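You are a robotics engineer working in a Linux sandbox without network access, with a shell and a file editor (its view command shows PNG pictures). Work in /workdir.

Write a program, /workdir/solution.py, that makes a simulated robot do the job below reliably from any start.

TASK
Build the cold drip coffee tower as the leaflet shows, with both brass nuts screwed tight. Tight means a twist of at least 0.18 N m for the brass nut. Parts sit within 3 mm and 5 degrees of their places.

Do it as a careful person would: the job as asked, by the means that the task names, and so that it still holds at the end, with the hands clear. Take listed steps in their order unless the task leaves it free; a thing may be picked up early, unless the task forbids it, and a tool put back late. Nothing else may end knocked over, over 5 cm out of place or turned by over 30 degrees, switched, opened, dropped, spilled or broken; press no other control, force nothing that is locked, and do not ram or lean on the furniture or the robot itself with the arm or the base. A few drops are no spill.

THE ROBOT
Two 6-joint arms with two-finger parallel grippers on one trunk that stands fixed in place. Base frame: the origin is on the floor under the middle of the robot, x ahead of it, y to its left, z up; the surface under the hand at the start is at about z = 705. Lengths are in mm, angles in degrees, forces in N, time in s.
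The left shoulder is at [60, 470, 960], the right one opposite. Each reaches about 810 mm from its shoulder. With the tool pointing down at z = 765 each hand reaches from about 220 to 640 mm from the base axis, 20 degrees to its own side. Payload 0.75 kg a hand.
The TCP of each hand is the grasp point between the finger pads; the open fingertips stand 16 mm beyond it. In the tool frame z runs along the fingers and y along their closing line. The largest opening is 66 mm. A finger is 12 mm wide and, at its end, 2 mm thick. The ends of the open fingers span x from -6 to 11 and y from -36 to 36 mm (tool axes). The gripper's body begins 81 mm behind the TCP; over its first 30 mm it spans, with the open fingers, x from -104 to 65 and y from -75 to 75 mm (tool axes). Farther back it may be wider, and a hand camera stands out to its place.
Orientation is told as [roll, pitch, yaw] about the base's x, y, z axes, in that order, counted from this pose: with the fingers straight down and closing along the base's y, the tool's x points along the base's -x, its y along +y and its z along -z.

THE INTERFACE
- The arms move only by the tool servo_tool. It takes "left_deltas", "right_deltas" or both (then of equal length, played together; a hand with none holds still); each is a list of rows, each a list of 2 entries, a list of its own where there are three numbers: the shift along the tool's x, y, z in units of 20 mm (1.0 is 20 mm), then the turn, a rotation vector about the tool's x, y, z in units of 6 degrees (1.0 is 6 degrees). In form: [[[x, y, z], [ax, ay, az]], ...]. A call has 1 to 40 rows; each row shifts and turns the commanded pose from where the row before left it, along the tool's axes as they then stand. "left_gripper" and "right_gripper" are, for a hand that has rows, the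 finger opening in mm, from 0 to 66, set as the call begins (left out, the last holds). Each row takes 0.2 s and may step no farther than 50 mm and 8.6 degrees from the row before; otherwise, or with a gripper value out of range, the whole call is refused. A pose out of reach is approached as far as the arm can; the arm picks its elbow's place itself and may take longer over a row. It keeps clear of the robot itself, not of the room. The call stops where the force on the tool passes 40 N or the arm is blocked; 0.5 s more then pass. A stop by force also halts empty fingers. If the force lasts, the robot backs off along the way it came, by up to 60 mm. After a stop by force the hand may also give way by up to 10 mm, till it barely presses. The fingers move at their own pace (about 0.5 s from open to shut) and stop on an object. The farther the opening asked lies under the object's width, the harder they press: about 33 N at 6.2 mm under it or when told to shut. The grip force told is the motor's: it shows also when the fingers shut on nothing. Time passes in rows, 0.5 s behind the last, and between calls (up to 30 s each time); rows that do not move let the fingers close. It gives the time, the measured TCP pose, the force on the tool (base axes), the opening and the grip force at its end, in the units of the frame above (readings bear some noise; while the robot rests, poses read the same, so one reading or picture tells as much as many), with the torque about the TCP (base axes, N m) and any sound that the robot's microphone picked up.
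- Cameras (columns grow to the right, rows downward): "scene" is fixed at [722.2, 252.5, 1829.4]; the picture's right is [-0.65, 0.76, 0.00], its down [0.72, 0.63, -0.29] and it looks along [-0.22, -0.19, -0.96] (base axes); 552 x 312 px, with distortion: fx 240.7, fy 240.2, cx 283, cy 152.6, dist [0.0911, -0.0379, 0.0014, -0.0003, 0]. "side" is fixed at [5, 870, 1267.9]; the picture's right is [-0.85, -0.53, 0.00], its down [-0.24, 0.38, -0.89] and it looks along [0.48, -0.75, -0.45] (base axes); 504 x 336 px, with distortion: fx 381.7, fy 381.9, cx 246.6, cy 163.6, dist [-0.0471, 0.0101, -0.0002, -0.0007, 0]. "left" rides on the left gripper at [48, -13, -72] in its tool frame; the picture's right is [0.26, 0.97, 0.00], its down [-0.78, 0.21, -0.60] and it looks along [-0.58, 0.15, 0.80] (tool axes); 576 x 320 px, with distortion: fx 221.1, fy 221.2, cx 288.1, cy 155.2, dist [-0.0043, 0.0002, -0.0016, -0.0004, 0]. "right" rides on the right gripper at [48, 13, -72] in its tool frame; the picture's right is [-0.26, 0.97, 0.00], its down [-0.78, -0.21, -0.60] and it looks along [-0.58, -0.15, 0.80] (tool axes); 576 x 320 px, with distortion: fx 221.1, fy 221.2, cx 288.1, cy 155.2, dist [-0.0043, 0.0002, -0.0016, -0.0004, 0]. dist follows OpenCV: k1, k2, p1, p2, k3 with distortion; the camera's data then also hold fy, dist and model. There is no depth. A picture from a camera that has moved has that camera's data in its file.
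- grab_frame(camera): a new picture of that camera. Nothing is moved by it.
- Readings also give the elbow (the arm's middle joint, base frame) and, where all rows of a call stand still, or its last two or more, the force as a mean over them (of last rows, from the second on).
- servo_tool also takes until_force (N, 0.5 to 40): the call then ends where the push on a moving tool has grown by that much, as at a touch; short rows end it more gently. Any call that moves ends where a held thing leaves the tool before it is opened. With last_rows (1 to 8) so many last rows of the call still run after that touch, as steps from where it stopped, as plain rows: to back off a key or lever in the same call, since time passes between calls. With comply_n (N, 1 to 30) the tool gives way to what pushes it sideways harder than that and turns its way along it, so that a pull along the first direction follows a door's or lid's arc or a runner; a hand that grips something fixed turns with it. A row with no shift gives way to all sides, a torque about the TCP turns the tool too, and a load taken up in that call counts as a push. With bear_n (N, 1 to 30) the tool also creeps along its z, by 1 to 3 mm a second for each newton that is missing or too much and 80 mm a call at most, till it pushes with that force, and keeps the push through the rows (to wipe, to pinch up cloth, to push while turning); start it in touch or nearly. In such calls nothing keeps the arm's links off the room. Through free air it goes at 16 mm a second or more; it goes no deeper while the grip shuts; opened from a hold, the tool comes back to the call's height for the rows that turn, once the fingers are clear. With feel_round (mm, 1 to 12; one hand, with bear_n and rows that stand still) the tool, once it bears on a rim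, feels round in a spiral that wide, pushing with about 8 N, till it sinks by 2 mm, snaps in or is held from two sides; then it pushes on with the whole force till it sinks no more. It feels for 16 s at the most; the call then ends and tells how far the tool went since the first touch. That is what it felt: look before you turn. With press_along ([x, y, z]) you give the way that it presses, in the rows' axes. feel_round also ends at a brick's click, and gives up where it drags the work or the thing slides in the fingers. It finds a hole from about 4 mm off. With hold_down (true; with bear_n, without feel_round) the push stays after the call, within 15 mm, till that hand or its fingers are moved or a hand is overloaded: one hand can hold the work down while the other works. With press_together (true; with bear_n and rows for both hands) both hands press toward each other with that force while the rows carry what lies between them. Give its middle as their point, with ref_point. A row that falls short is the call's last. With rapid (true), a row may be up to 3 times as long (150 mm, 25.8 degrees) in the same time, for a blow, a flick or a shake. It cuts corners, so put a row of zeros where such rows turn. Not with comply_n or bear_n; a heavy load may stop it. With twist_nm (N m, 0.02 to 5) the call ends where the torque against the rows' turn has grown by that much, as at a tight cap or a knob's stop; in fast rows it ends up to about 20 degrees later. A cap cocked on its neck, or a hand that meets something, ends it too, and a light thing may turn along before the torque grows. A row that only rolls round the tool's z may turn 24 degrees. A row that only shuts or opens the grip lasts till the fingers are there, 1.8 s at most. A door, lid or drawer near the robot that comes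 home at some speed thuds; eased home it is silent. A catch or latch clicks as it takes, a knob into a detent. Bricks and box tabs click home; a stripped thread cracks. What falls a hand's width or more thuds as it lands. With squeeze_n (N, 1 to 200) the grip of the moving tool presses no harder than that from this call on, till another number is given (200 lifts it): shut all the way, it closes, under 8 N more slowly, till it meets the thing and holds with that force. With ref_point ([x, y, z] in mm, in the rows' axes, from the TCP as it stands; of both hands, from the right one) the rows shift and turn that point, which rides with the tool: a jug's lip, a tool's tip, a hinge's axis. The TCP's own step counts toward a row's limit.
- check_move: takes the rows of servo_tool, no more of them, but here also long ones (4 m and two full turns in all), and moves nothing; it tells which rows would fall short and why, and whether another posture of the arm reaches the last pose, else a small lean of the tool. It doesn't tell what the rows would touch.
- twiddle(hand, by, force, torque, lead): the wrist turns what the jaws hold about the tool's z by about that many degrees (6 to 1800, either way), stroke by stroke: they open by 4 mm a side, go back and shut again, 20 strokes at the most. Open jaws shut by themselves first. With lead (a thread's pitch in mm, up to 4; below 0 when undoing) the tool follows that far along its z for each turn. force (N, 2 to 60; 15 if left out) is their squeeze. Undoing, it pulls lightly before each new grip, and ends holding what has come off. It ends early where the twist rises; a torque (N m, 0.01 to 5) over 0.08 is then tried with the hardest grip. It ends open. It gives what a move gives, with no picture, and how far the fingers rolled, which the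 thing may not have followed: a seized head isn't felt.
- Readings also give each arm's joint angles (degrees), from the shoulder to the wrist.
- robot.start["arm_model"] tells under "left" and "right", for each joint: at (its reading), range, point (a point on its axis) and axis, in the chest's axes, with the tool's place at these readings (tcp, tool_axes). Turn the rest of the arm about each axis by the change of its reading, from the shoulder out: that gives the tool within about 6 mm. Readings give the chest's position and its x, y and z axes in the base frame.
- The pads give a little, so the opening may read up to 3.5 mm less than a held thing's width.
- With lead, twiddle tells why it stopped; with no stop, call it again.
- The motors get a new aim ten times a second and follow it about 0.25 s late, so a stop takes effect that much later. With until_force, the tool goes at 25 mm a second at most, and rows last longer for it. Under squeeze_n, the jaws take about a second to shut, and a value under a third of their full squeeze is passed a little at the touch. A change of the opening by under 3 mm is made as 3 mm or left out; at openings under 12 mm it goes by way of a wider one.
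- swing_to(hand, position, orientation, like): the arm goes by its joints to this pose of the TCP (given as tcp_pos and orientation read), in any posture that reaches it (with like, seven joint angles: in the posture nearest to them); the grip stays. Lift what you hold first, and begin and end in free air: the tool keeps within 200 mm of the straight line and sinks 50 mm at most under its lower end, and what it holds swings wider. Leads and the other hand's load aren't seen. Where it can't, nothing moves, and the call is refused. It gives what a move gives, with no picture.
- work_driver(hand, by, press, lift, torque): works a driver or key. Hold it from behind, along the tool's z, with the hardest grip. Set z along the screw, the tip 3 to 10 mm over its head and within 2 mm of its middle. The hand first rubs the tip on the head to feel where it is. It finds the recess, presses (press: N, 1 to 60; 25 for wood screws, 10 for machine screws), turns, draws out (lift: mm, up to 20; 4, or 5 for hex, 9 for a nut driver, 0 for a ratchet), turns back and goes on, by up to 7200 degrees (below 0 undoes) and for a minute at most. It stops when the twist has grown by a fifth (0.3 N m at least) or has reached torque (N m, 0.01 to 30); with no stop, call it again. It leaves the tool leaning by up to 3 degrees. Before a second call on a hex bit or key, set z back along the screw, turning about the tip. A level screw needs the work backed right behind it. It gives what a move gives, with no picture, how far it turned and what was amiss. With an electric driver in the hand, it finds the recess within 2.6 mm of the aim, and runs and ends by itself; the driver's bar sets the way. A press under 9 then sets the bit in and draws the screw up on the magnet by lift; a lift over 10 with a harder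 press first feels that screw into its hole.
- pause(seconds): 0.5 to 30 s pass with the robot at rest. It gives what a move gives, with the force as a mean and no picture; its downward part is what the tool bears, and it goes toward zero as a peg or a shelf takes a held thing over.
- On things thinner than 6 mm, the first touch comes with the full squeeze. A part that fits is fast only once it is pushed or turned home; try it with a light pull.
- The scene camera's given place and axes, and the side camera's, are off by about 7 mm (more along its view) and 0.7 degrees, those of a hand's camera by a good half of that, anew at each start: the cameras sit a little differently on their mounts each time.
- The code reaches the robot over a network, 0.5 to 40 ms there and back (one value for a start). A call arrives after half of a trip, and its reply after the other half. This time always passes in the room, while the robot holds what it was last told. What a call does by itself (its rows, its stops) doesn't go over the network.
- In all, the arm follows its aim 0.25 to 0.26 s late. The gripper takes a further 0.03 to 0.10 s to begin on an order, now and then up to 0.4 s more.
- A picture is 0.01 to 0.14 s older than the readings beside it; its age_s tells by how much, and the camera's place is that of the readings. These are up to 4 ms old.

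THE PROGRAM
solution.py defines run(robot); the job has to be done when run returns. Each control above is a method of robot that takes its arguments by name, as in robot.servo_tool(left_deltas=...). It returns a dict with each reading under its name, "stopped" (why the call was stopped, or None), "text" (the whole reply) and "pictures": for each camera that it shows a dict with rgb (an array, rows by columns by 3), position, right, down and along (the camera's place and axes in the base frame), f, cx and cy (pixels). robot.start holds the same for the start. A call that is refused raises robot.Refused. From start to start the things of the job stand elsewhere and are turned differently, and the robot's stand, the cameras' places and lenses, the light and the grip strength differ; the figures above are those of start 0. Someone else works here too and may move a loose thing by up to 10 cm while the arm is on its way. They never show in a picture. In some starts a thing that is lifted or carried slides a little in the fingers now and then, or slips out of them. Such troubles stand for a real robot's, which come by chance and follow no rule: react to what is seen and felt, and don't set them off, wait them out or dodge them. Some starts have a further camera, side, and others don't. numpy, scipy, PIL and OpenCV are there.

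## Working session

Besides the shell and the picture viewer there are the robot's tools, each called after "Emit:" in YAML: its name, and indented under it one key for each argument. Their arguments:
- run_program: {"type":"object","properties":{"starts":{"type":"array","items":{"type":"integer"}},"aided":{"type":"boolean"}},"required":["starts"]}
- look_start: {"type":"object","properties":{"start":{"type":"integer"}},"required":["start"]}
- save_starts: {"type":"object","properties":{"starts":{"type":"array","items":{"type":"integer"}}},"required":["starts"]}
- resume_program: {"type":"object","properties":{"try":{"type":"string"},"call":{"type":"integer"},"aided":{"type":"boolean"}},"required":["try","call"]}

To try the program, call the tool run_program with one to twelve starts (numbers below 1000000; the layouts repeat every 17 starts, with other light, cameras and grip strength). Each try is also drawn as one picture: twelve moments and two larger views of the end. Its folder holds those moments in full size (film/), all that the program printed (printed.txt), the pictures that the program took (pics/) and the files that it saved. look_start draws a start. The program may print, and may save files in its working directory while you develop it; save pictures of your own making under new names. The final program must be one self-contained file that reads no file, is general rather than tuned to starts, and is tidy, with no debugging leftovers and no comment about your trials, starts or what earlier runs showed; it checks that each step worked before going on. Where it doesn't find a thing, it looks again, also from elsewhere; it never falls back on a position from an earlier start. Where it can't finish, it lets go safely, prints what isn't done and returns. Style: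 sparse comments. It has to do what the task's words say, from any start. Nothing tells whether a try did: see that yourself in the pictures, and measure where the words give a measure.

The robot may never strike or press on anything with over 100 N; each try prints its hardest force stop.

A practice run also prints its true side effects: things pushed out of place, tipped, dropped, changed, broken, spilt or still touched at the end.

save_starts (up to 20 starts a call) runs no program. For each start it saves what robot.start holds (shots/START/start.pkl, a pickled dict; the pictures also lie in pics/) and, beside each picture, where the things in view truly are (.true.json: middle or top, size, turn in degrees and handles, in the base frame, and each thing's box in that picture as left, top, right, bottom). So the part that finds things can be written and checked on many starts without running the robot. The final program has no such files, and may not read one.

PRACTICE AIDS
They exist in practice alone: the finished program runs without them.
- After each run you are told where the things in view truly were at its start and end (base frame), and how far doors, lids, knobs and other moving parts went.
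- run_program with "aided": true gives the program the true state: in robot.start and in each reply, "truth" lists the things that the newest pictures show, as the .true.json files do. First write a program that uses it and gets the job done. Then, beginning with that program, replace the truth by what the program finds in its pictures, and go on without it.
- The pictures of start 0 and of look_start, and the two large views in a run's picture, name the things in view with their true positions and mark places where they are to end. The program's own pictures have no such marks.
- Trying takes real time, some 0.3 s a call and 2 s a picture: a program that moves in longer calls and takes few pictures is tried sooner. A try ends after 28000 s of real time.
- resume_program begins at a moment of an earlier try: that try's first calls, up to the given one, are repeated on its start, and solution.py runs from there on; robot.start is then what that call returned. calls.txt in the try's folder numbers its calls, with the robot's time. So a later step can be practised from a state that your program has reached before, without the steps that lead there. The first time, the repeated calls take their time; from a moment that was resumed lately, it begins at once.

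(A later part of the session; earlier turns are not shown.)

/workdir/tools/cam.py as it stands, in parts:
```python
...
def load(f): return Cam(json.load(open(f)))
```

View /workdir/v/m0.png

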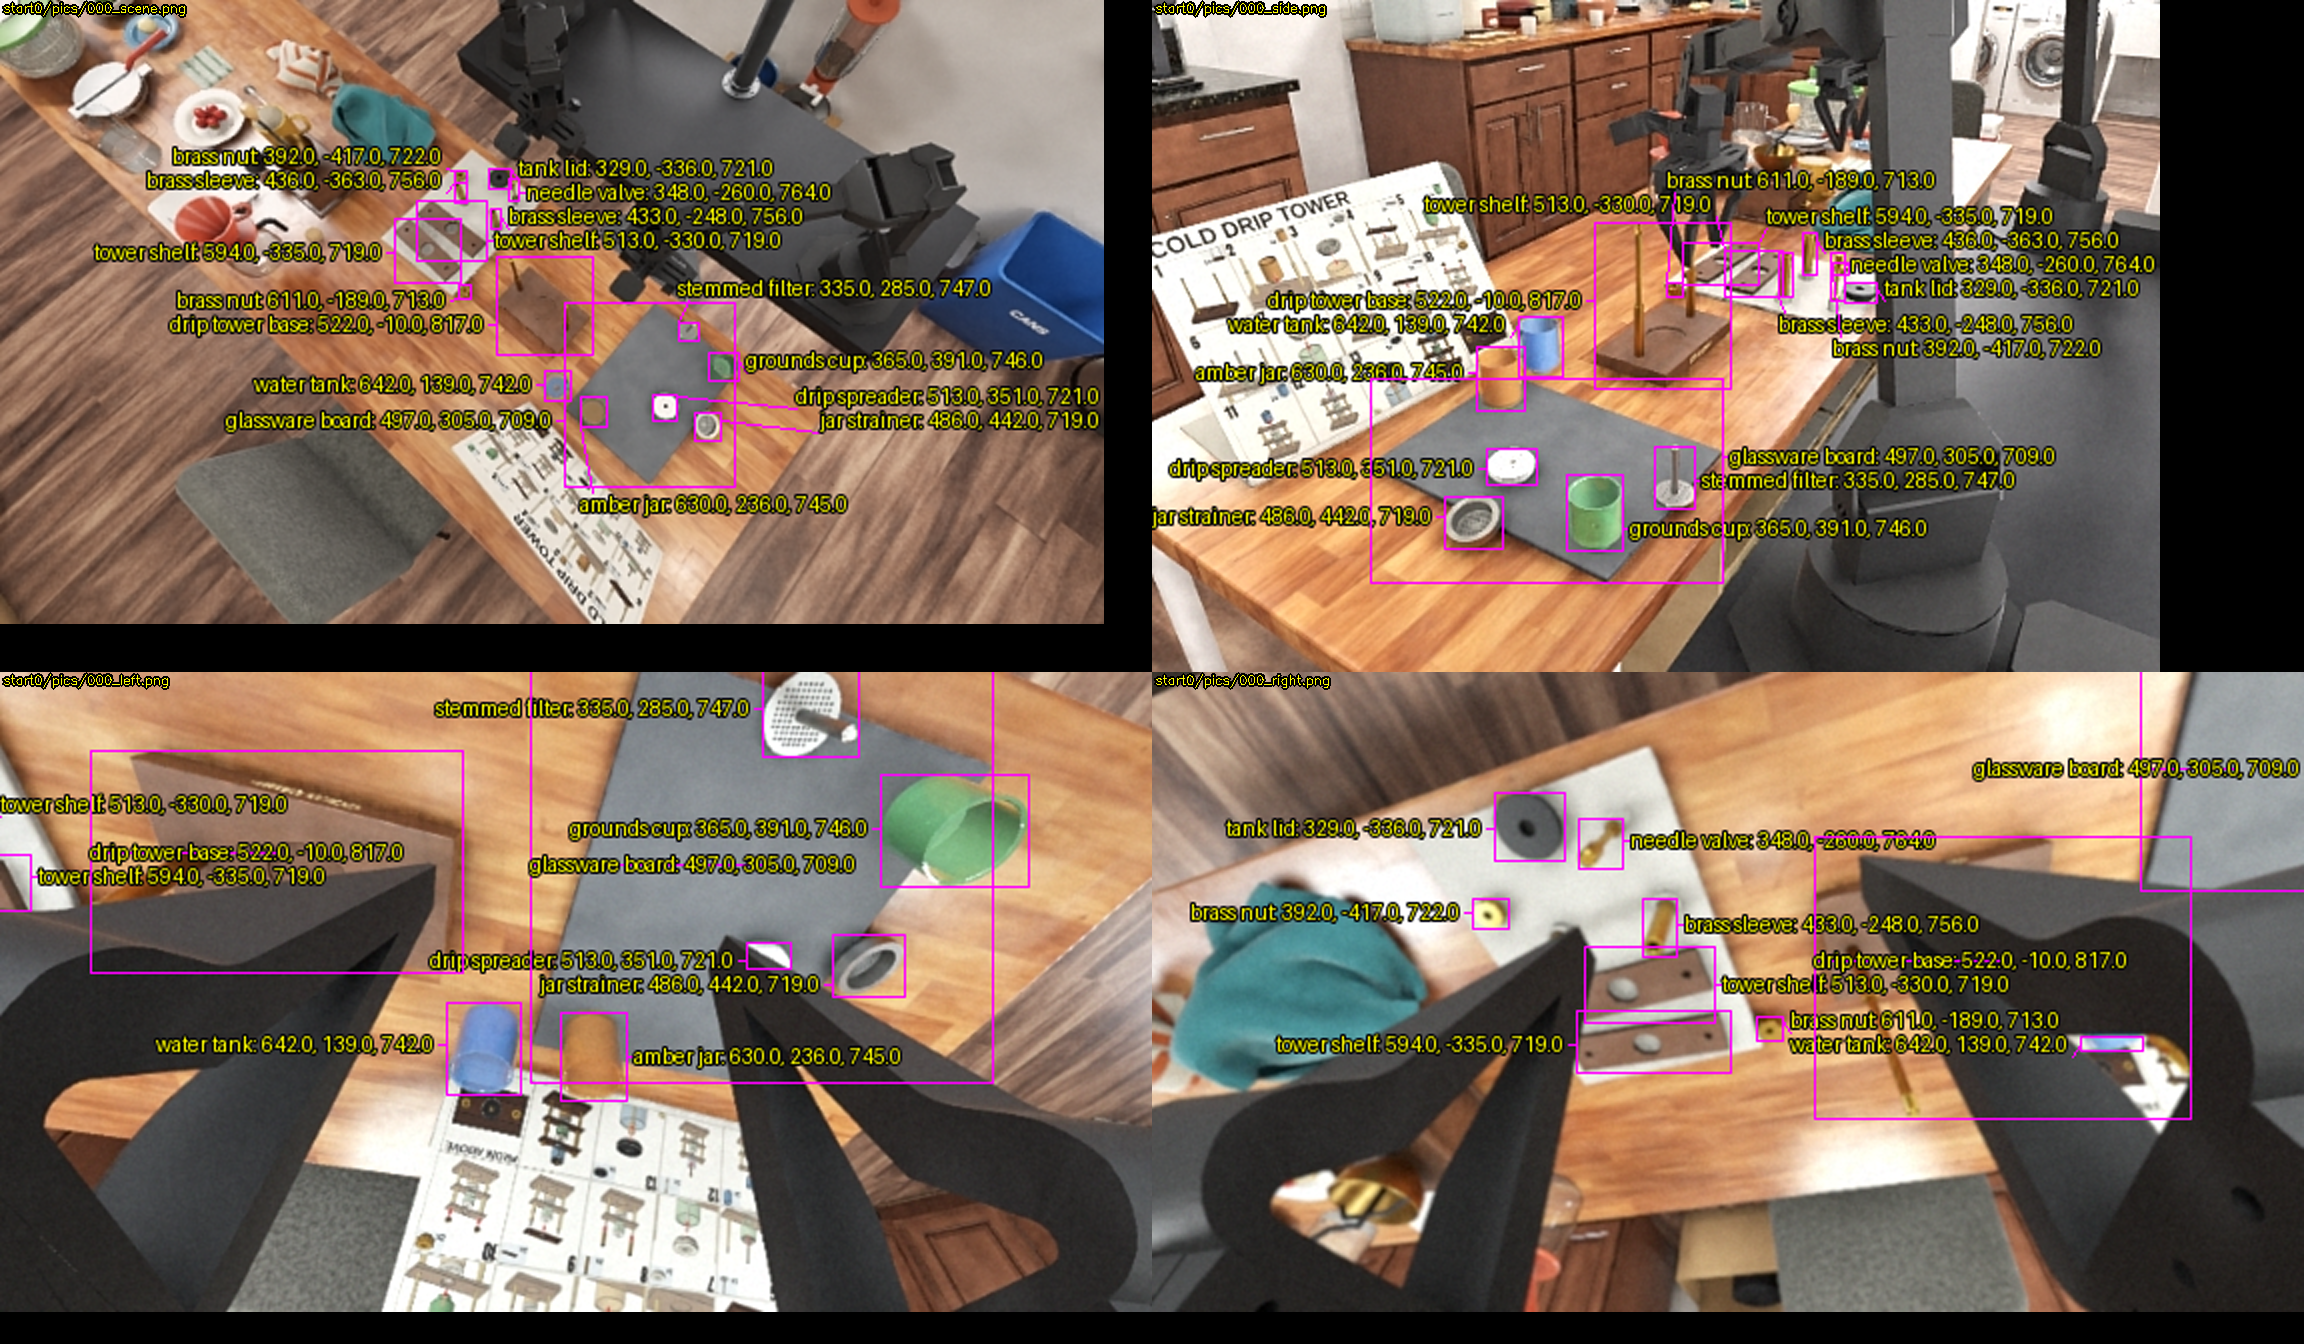

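```bash
cd /workdir && python - <<'E'
import pickle,cv2,numpy as np
D=pickle.load(open('runs/004_start13/log.pkl','rb'))
P=[l for l in D['log'] if l['kind']=='pic']
def mont(ids,name,cols=4):
    ims=[]
    for i in ids:
        im=P[i]['pic']['rgb'][:,:,::-1].copy(); cv2.putText(im,str(i),(5,20),0,.7,(0,255,255),2); ims.append(im)
    while len(ims)%cols: ims.append(ims[0]*0)
    cv2.imwrite(name,np.vstack([np.hstack(ims[k:k+cols]) for k in range(0,len(ims),cols)]))
mont(range(52,68),'v/a.png');mont(range(68,81),'v/b.png');mont(range(0,26,2),'v/c.png')
E
```

```text
(no output)
```

View /workdir/v/a.png

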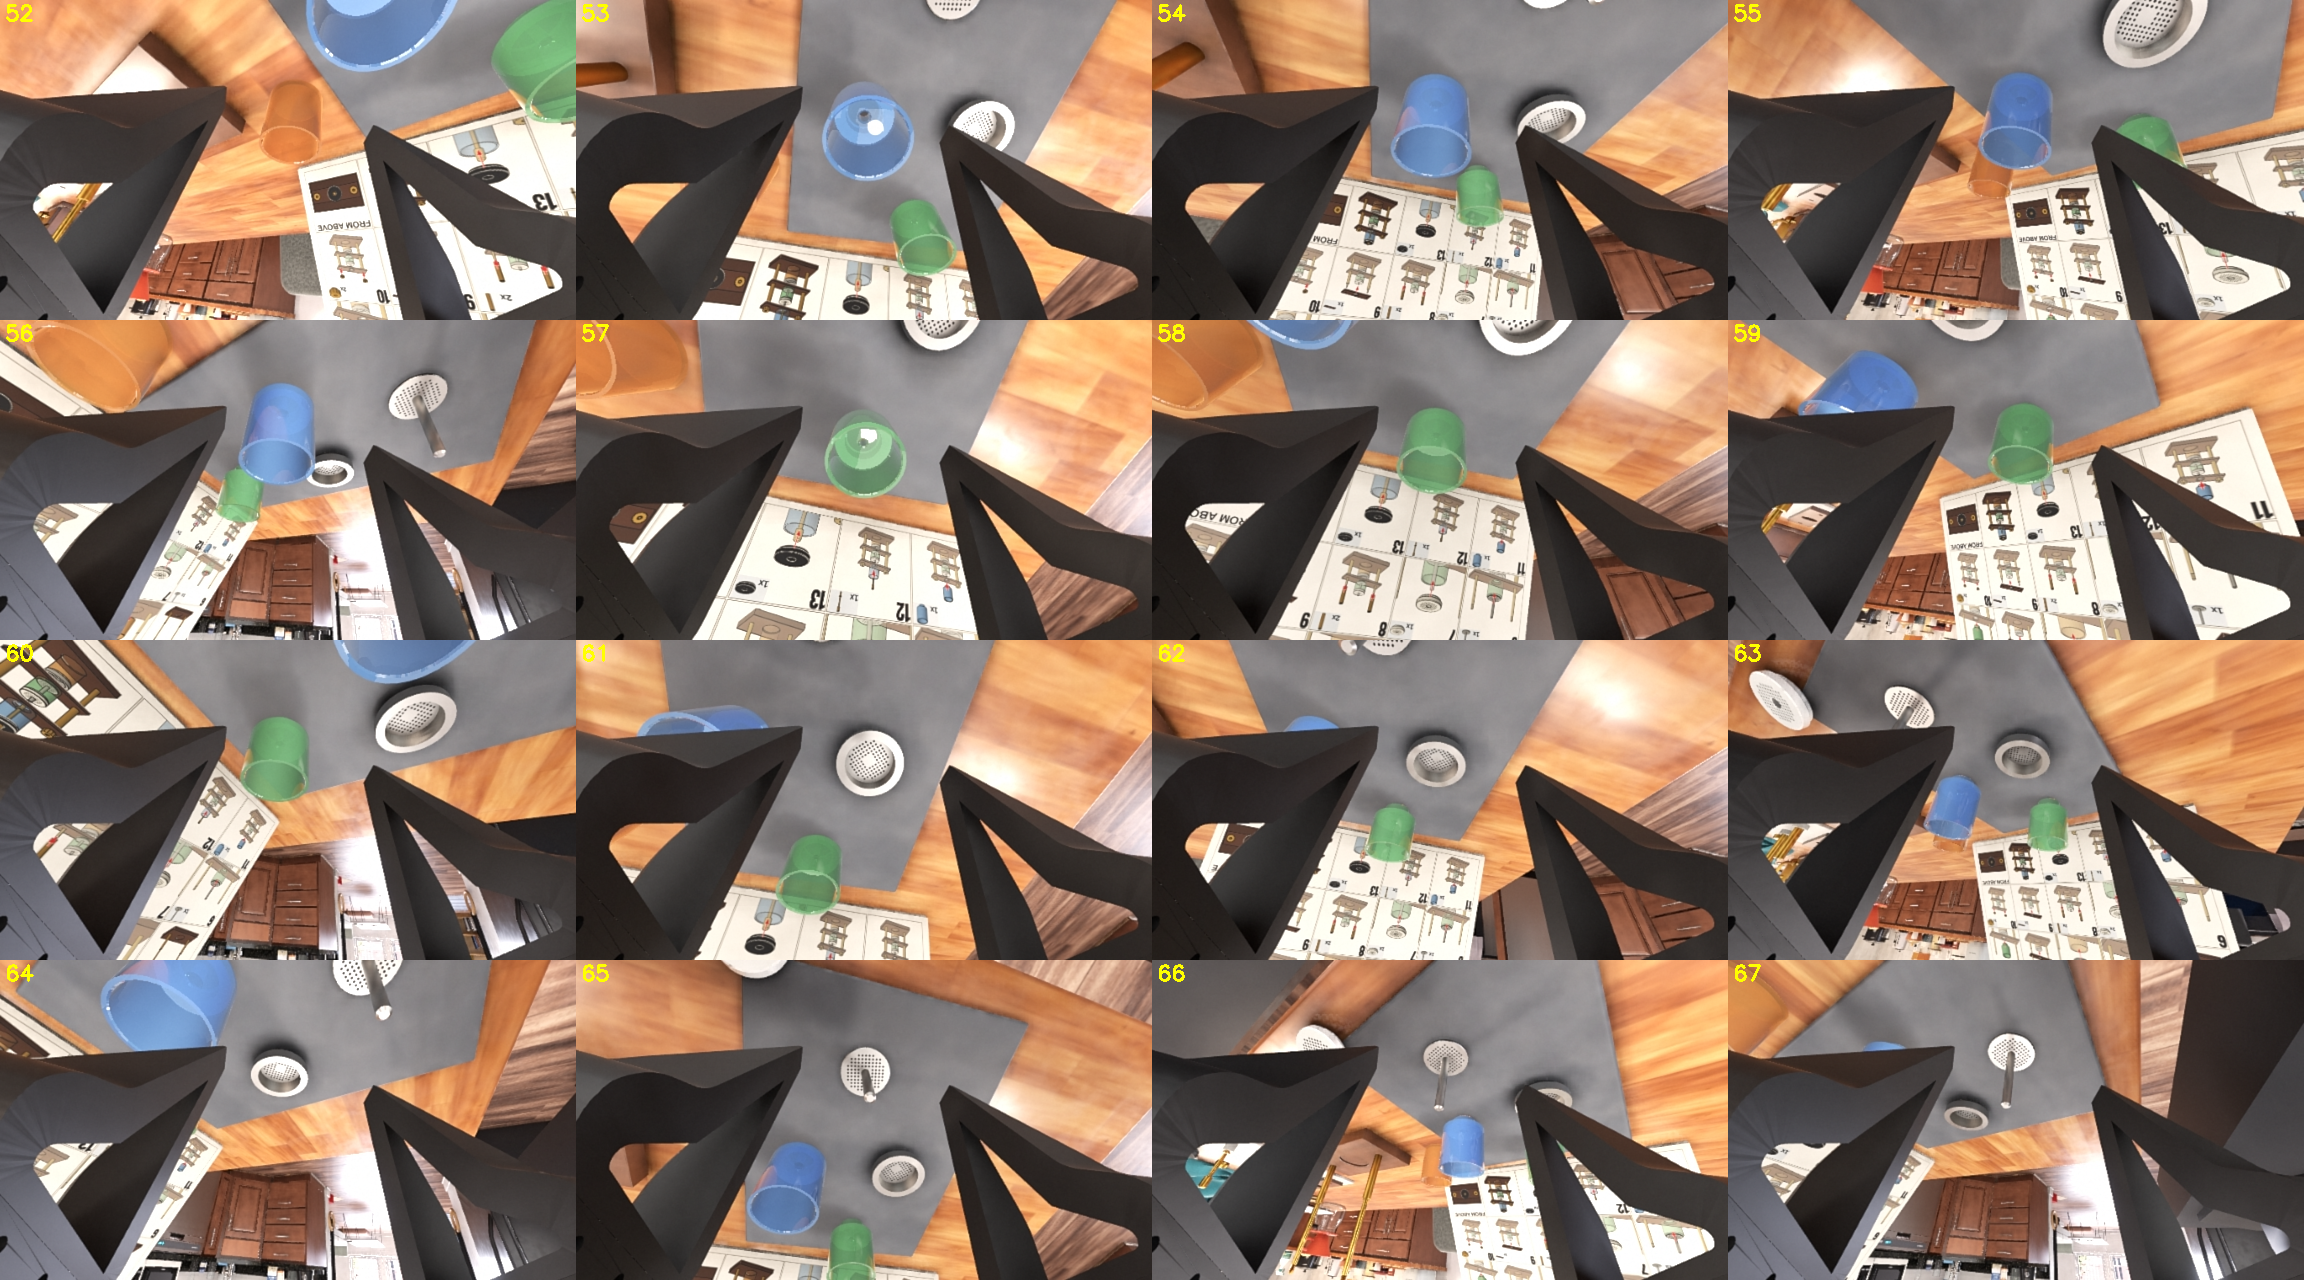

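View /workdir/v/b.png

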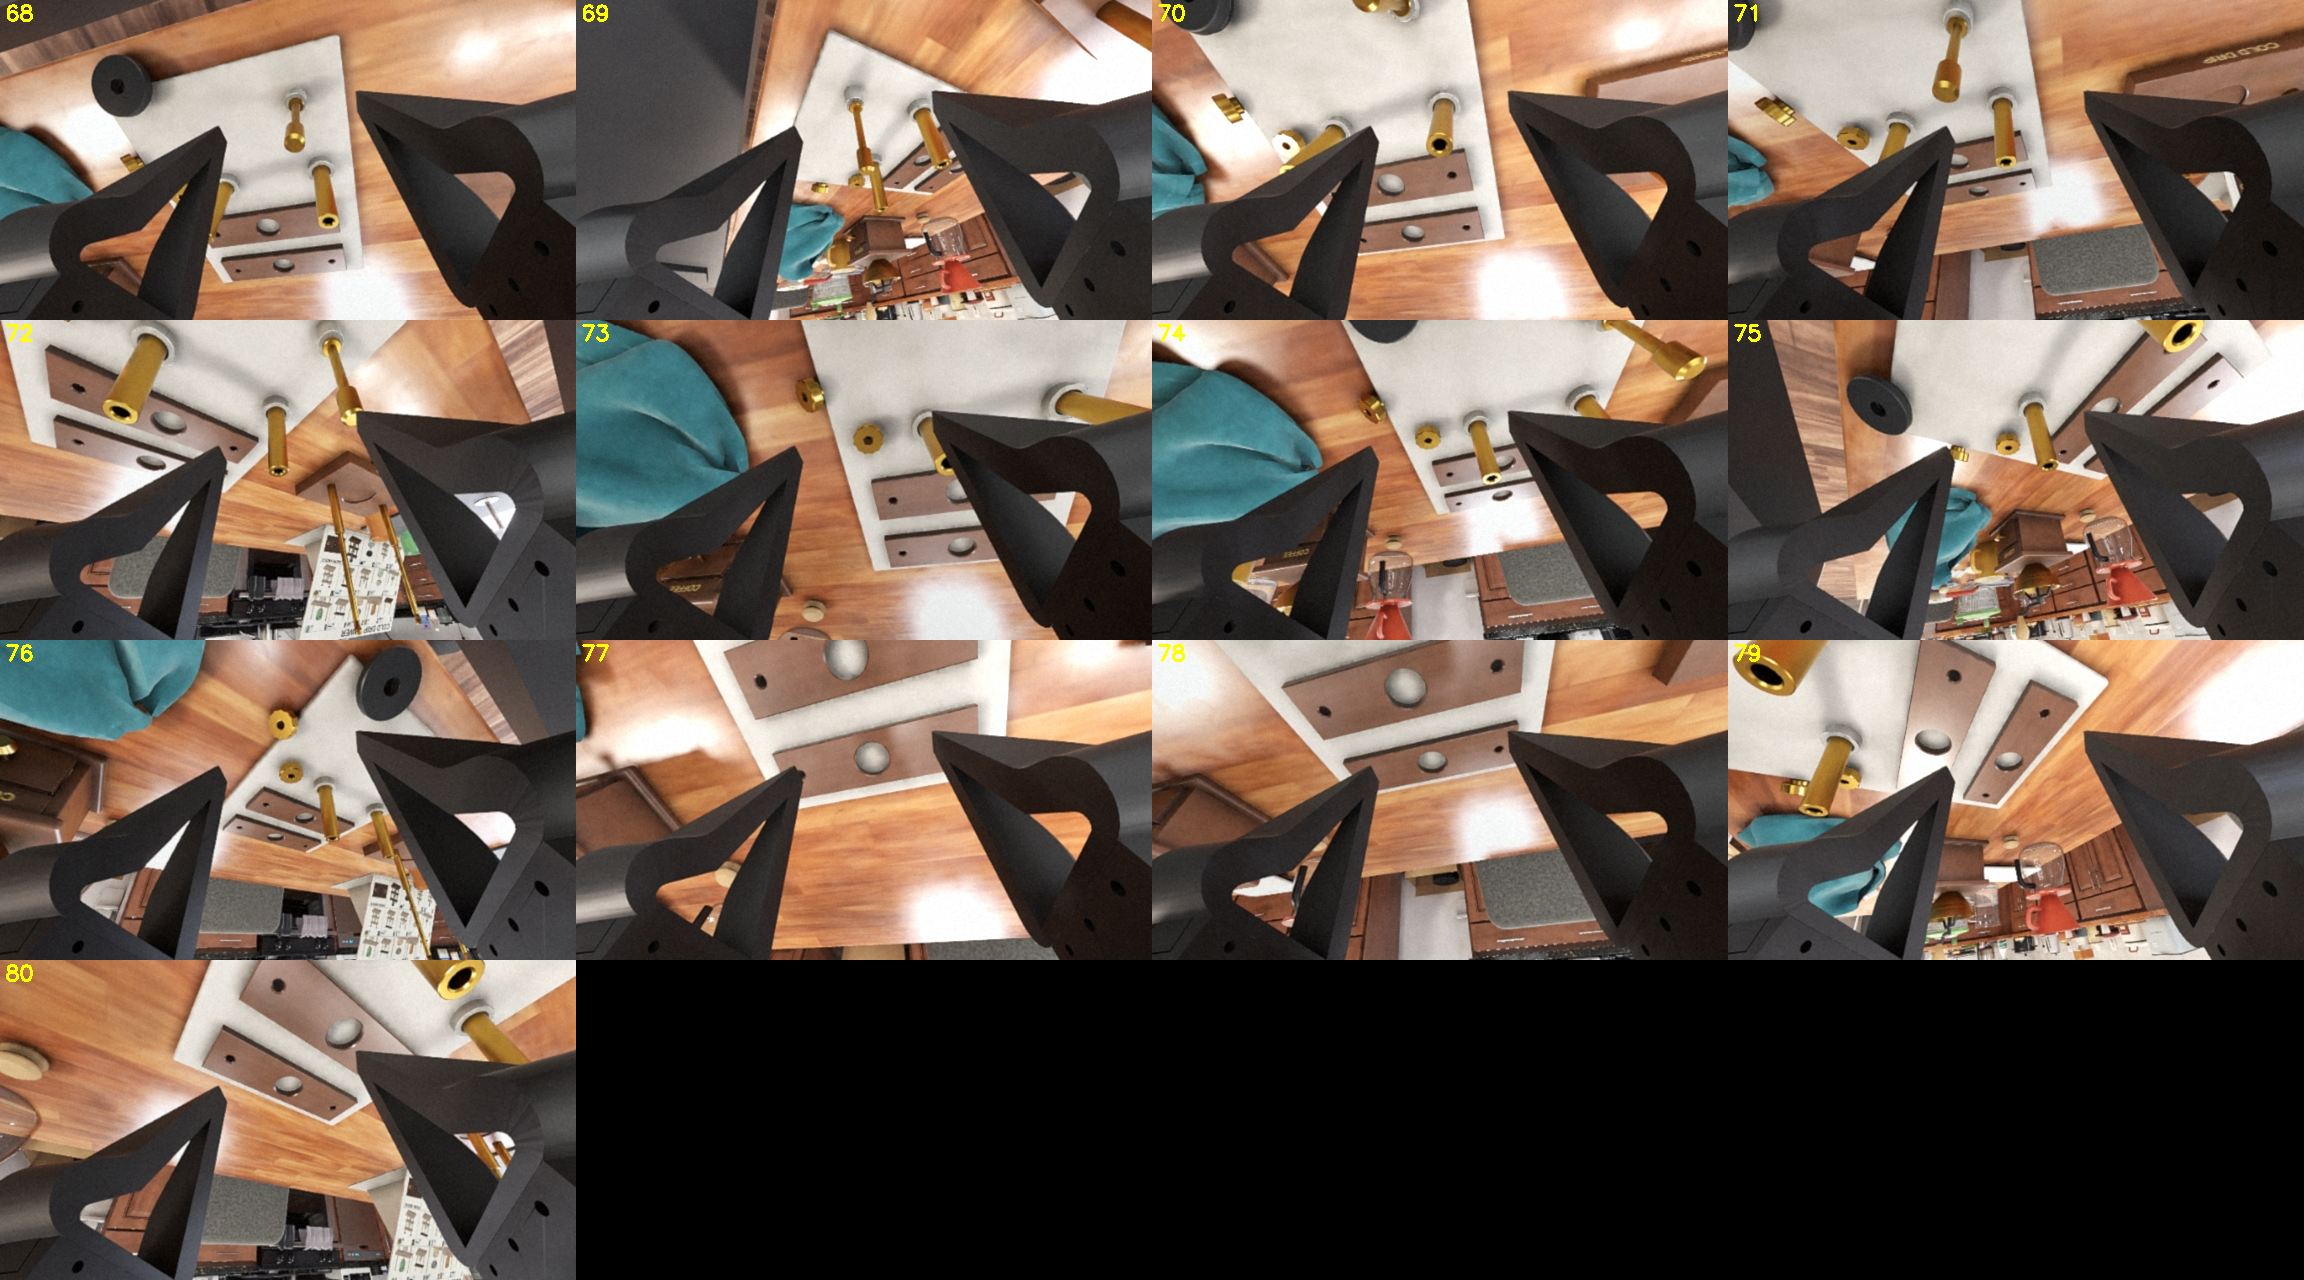

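View /workdir/v/c.png

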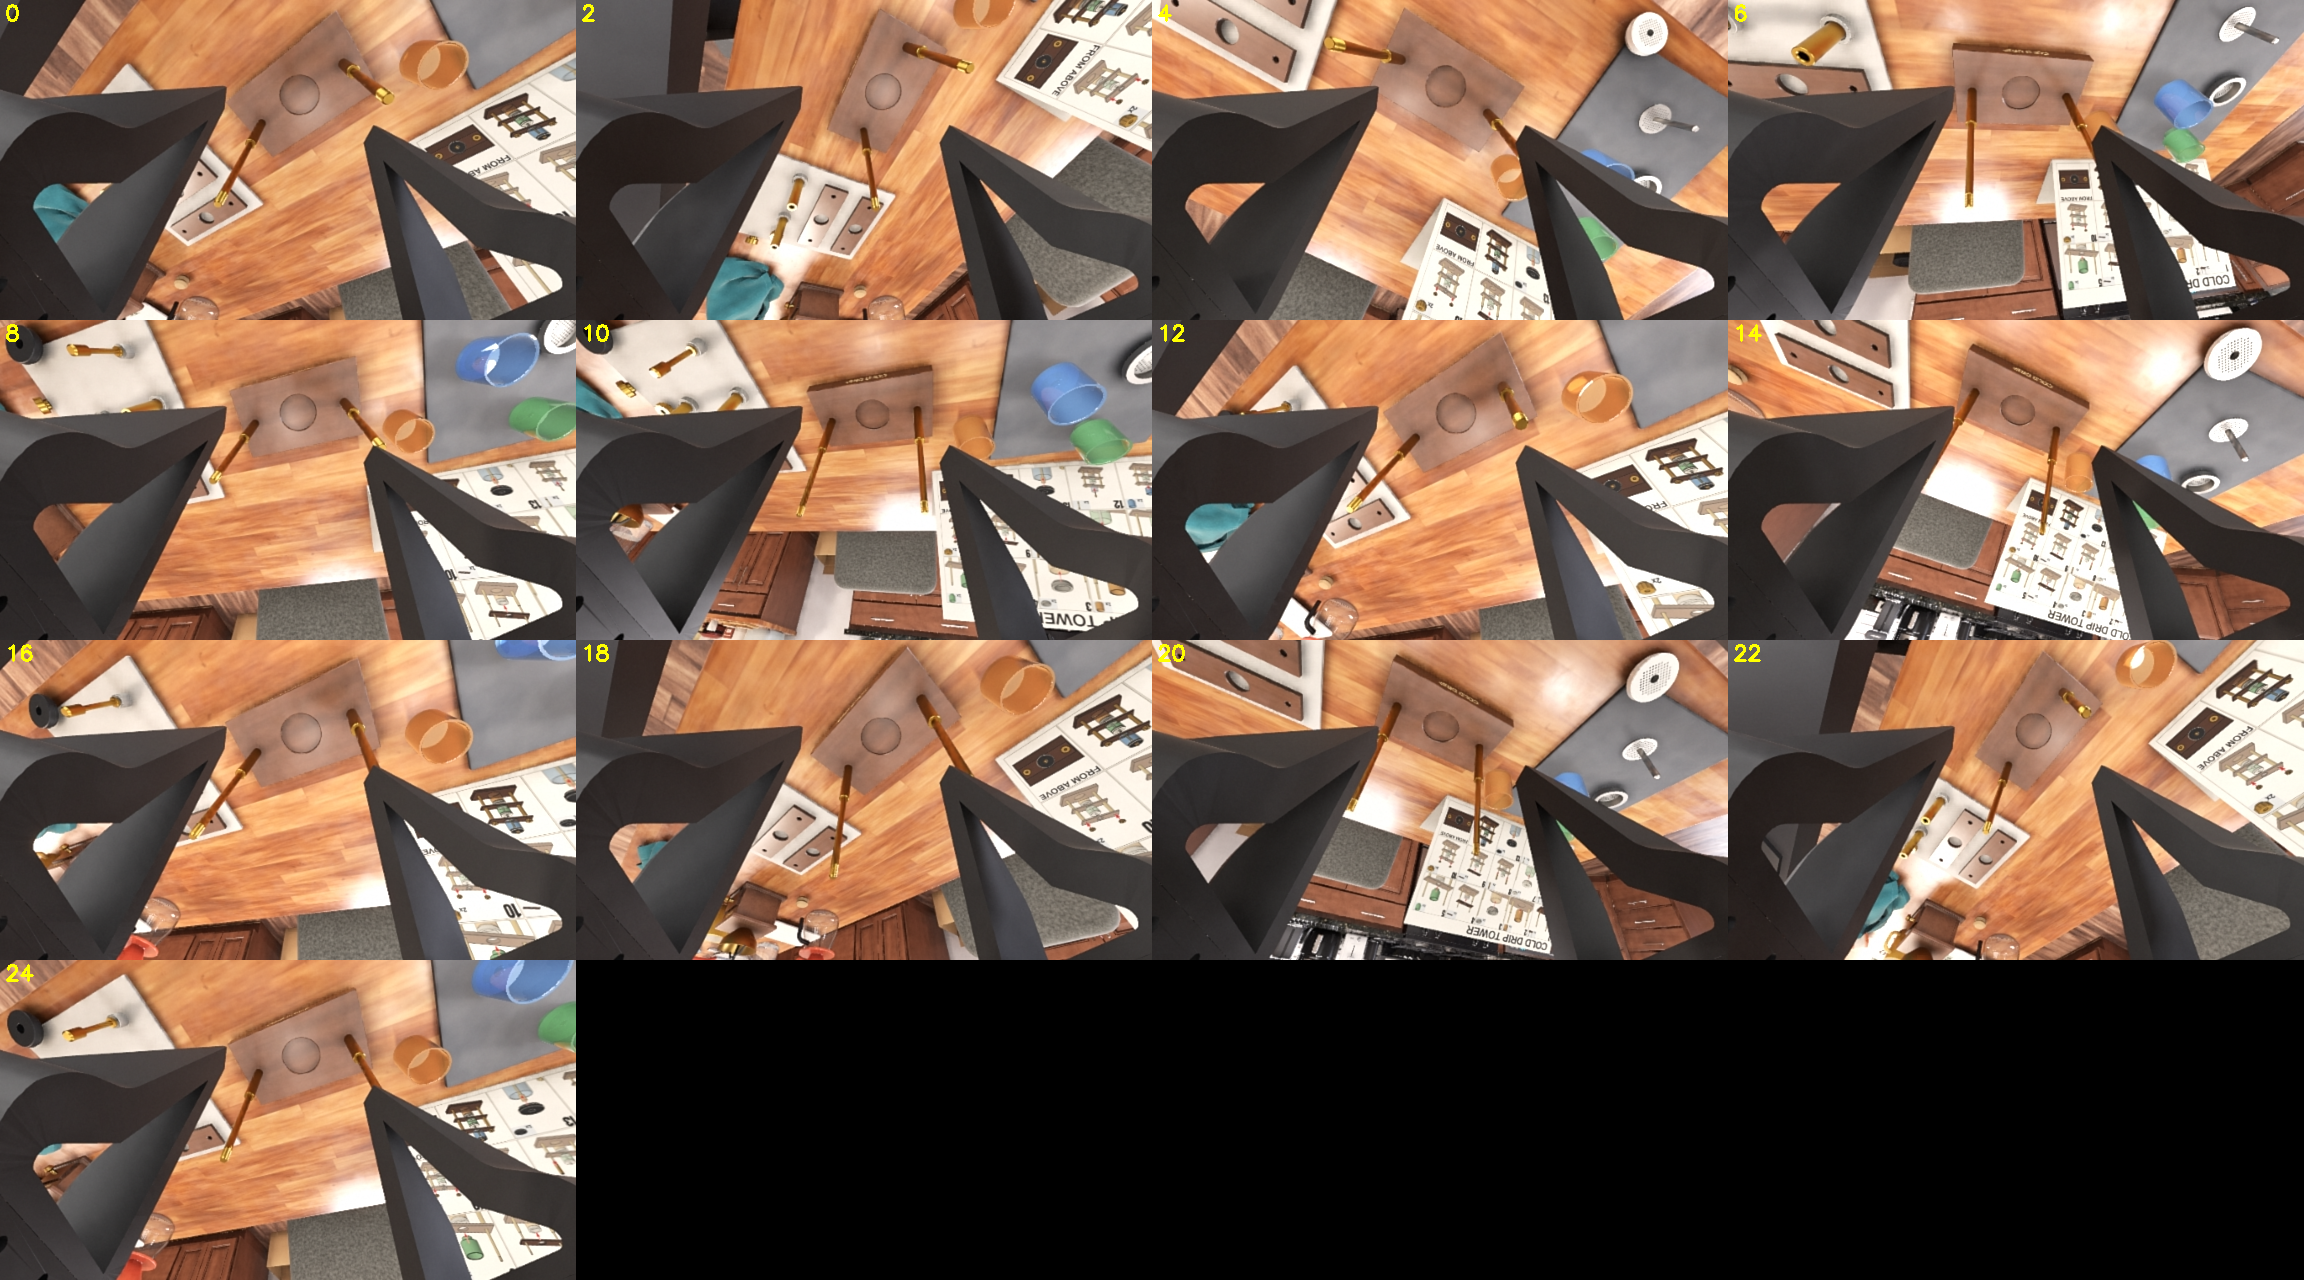

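```bash
cd /workdir && ls runs/010_start13/pics/*.png && cat dev/p4.py && python - <<'E'
import pickle,cv2,numpy as np
D=pickle.load(open('runs/010_start13/log.pkl','rb'))
P=[l for l in D['log'] if l['kind']=='pic']
print([(i,p['cam'],p['tag']) for i,p in enumerate(P)])
ims=[]
for i,p in enumerate(P):
    im=p['pic']['rgb'][:,:,::-1].copy(); im=(255*(im/255.)**.6).astype(np.uint8);cv2.putText(im,str(i),(5,20),0,.7,(0,255,255),2); ims.append(cv2.resize(im,(768,427),interpolation=cv2.INTER_CUBIC))
while len(ims)%3: ims.append(ims[0]*0)
cv2.imwrite('v/a.png',np.vstack([np.hstack(ims[k:k+3]) for k in range(0,len(ims),3)]))
E
```

```text
runs/010_start13/pics/000_left.png
runs/010_start13/pics/000_right.png
runs/010_start13/pics/000_scene.png
runs/010_start13/pics/000_side.png
runs/010_start13/pics/007_left.png
runs/010_start13/pics/010_left.png
runs/010_start13/pics/012_left.png
runs/010_start13/pics/013_right.png
runs/010_start13/pics/015_right.png
runs/010_start13/pics/019_left.png
runs/010_start13/pics/023_left.png
runs/010_start13/pics/025_left.png
runs/010_start13/pics/035_scene.png
def main(robot):
  rng=np.random.default_rng(0)
  for n,sg in(('left',1),('right',-1)):
    L=H(robot,n);K=Kin(robot.start['arm_model'][n])
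    r=L.swing([330,300*sg,1000],[0,0,0])
    BACK=np.radians([-1,-2.6,-2.0,-.8,1.0,-1])
    def pose():return np.array(L.last[n+'_tcp_pos']),RR(L.last[n+'_orientation'])
    for P,yaw,fr in(([420,200*sg,1000],0,[1,1,.5,0]),([300,300*sg,880],-30,[1,1,.5,0]),([450,400*sg,880],20,[1,1,.6,.3,0,0]),([520,50*sg,1000],-40,[1,1,.6,.3,0,0]),([420,0,1040],0,[1,0]),([420,0,980],0,[1,0])):
        P=np.array(P,float);Rt=RR([0,0,yaw*sg]);L.go(P+[0,0,10],Rt);cp,cR=P.copy(),Rt.copy();o=[]
        for it in range(5):
            q=K.ik(cp,cR,Q(L.last,n));play(L,[K.fk(q+BACK*f)[:2] for f in fr]);p,R=pose()
            o.append('%s %.1f'%(p-P,np.degrees(Rot.from_matrix(R@Rt.T).magnitude())))
            cp=cp+P-p;cR=Rt@R.T@cR
        print(n,P,' '.join(o));o=[]
        for k in range(4):
            L.go(L.p-[0,0,5]);o.append(str(pose()[0]-P))
        print('      down',' '.join(o))
    L.go([330,300*sg,1000],RR([0,0,0]))
[(0, 'left', 'g'), (1, 'left', 'g'), (2, 'left', 'g'), (3, 'right', 'own'), (4, 'right', 'own'), (5, 'left', 'g'), (6, 'left', 'g'), (7, 'left', 'g'), (8, 'scene', '')]
```

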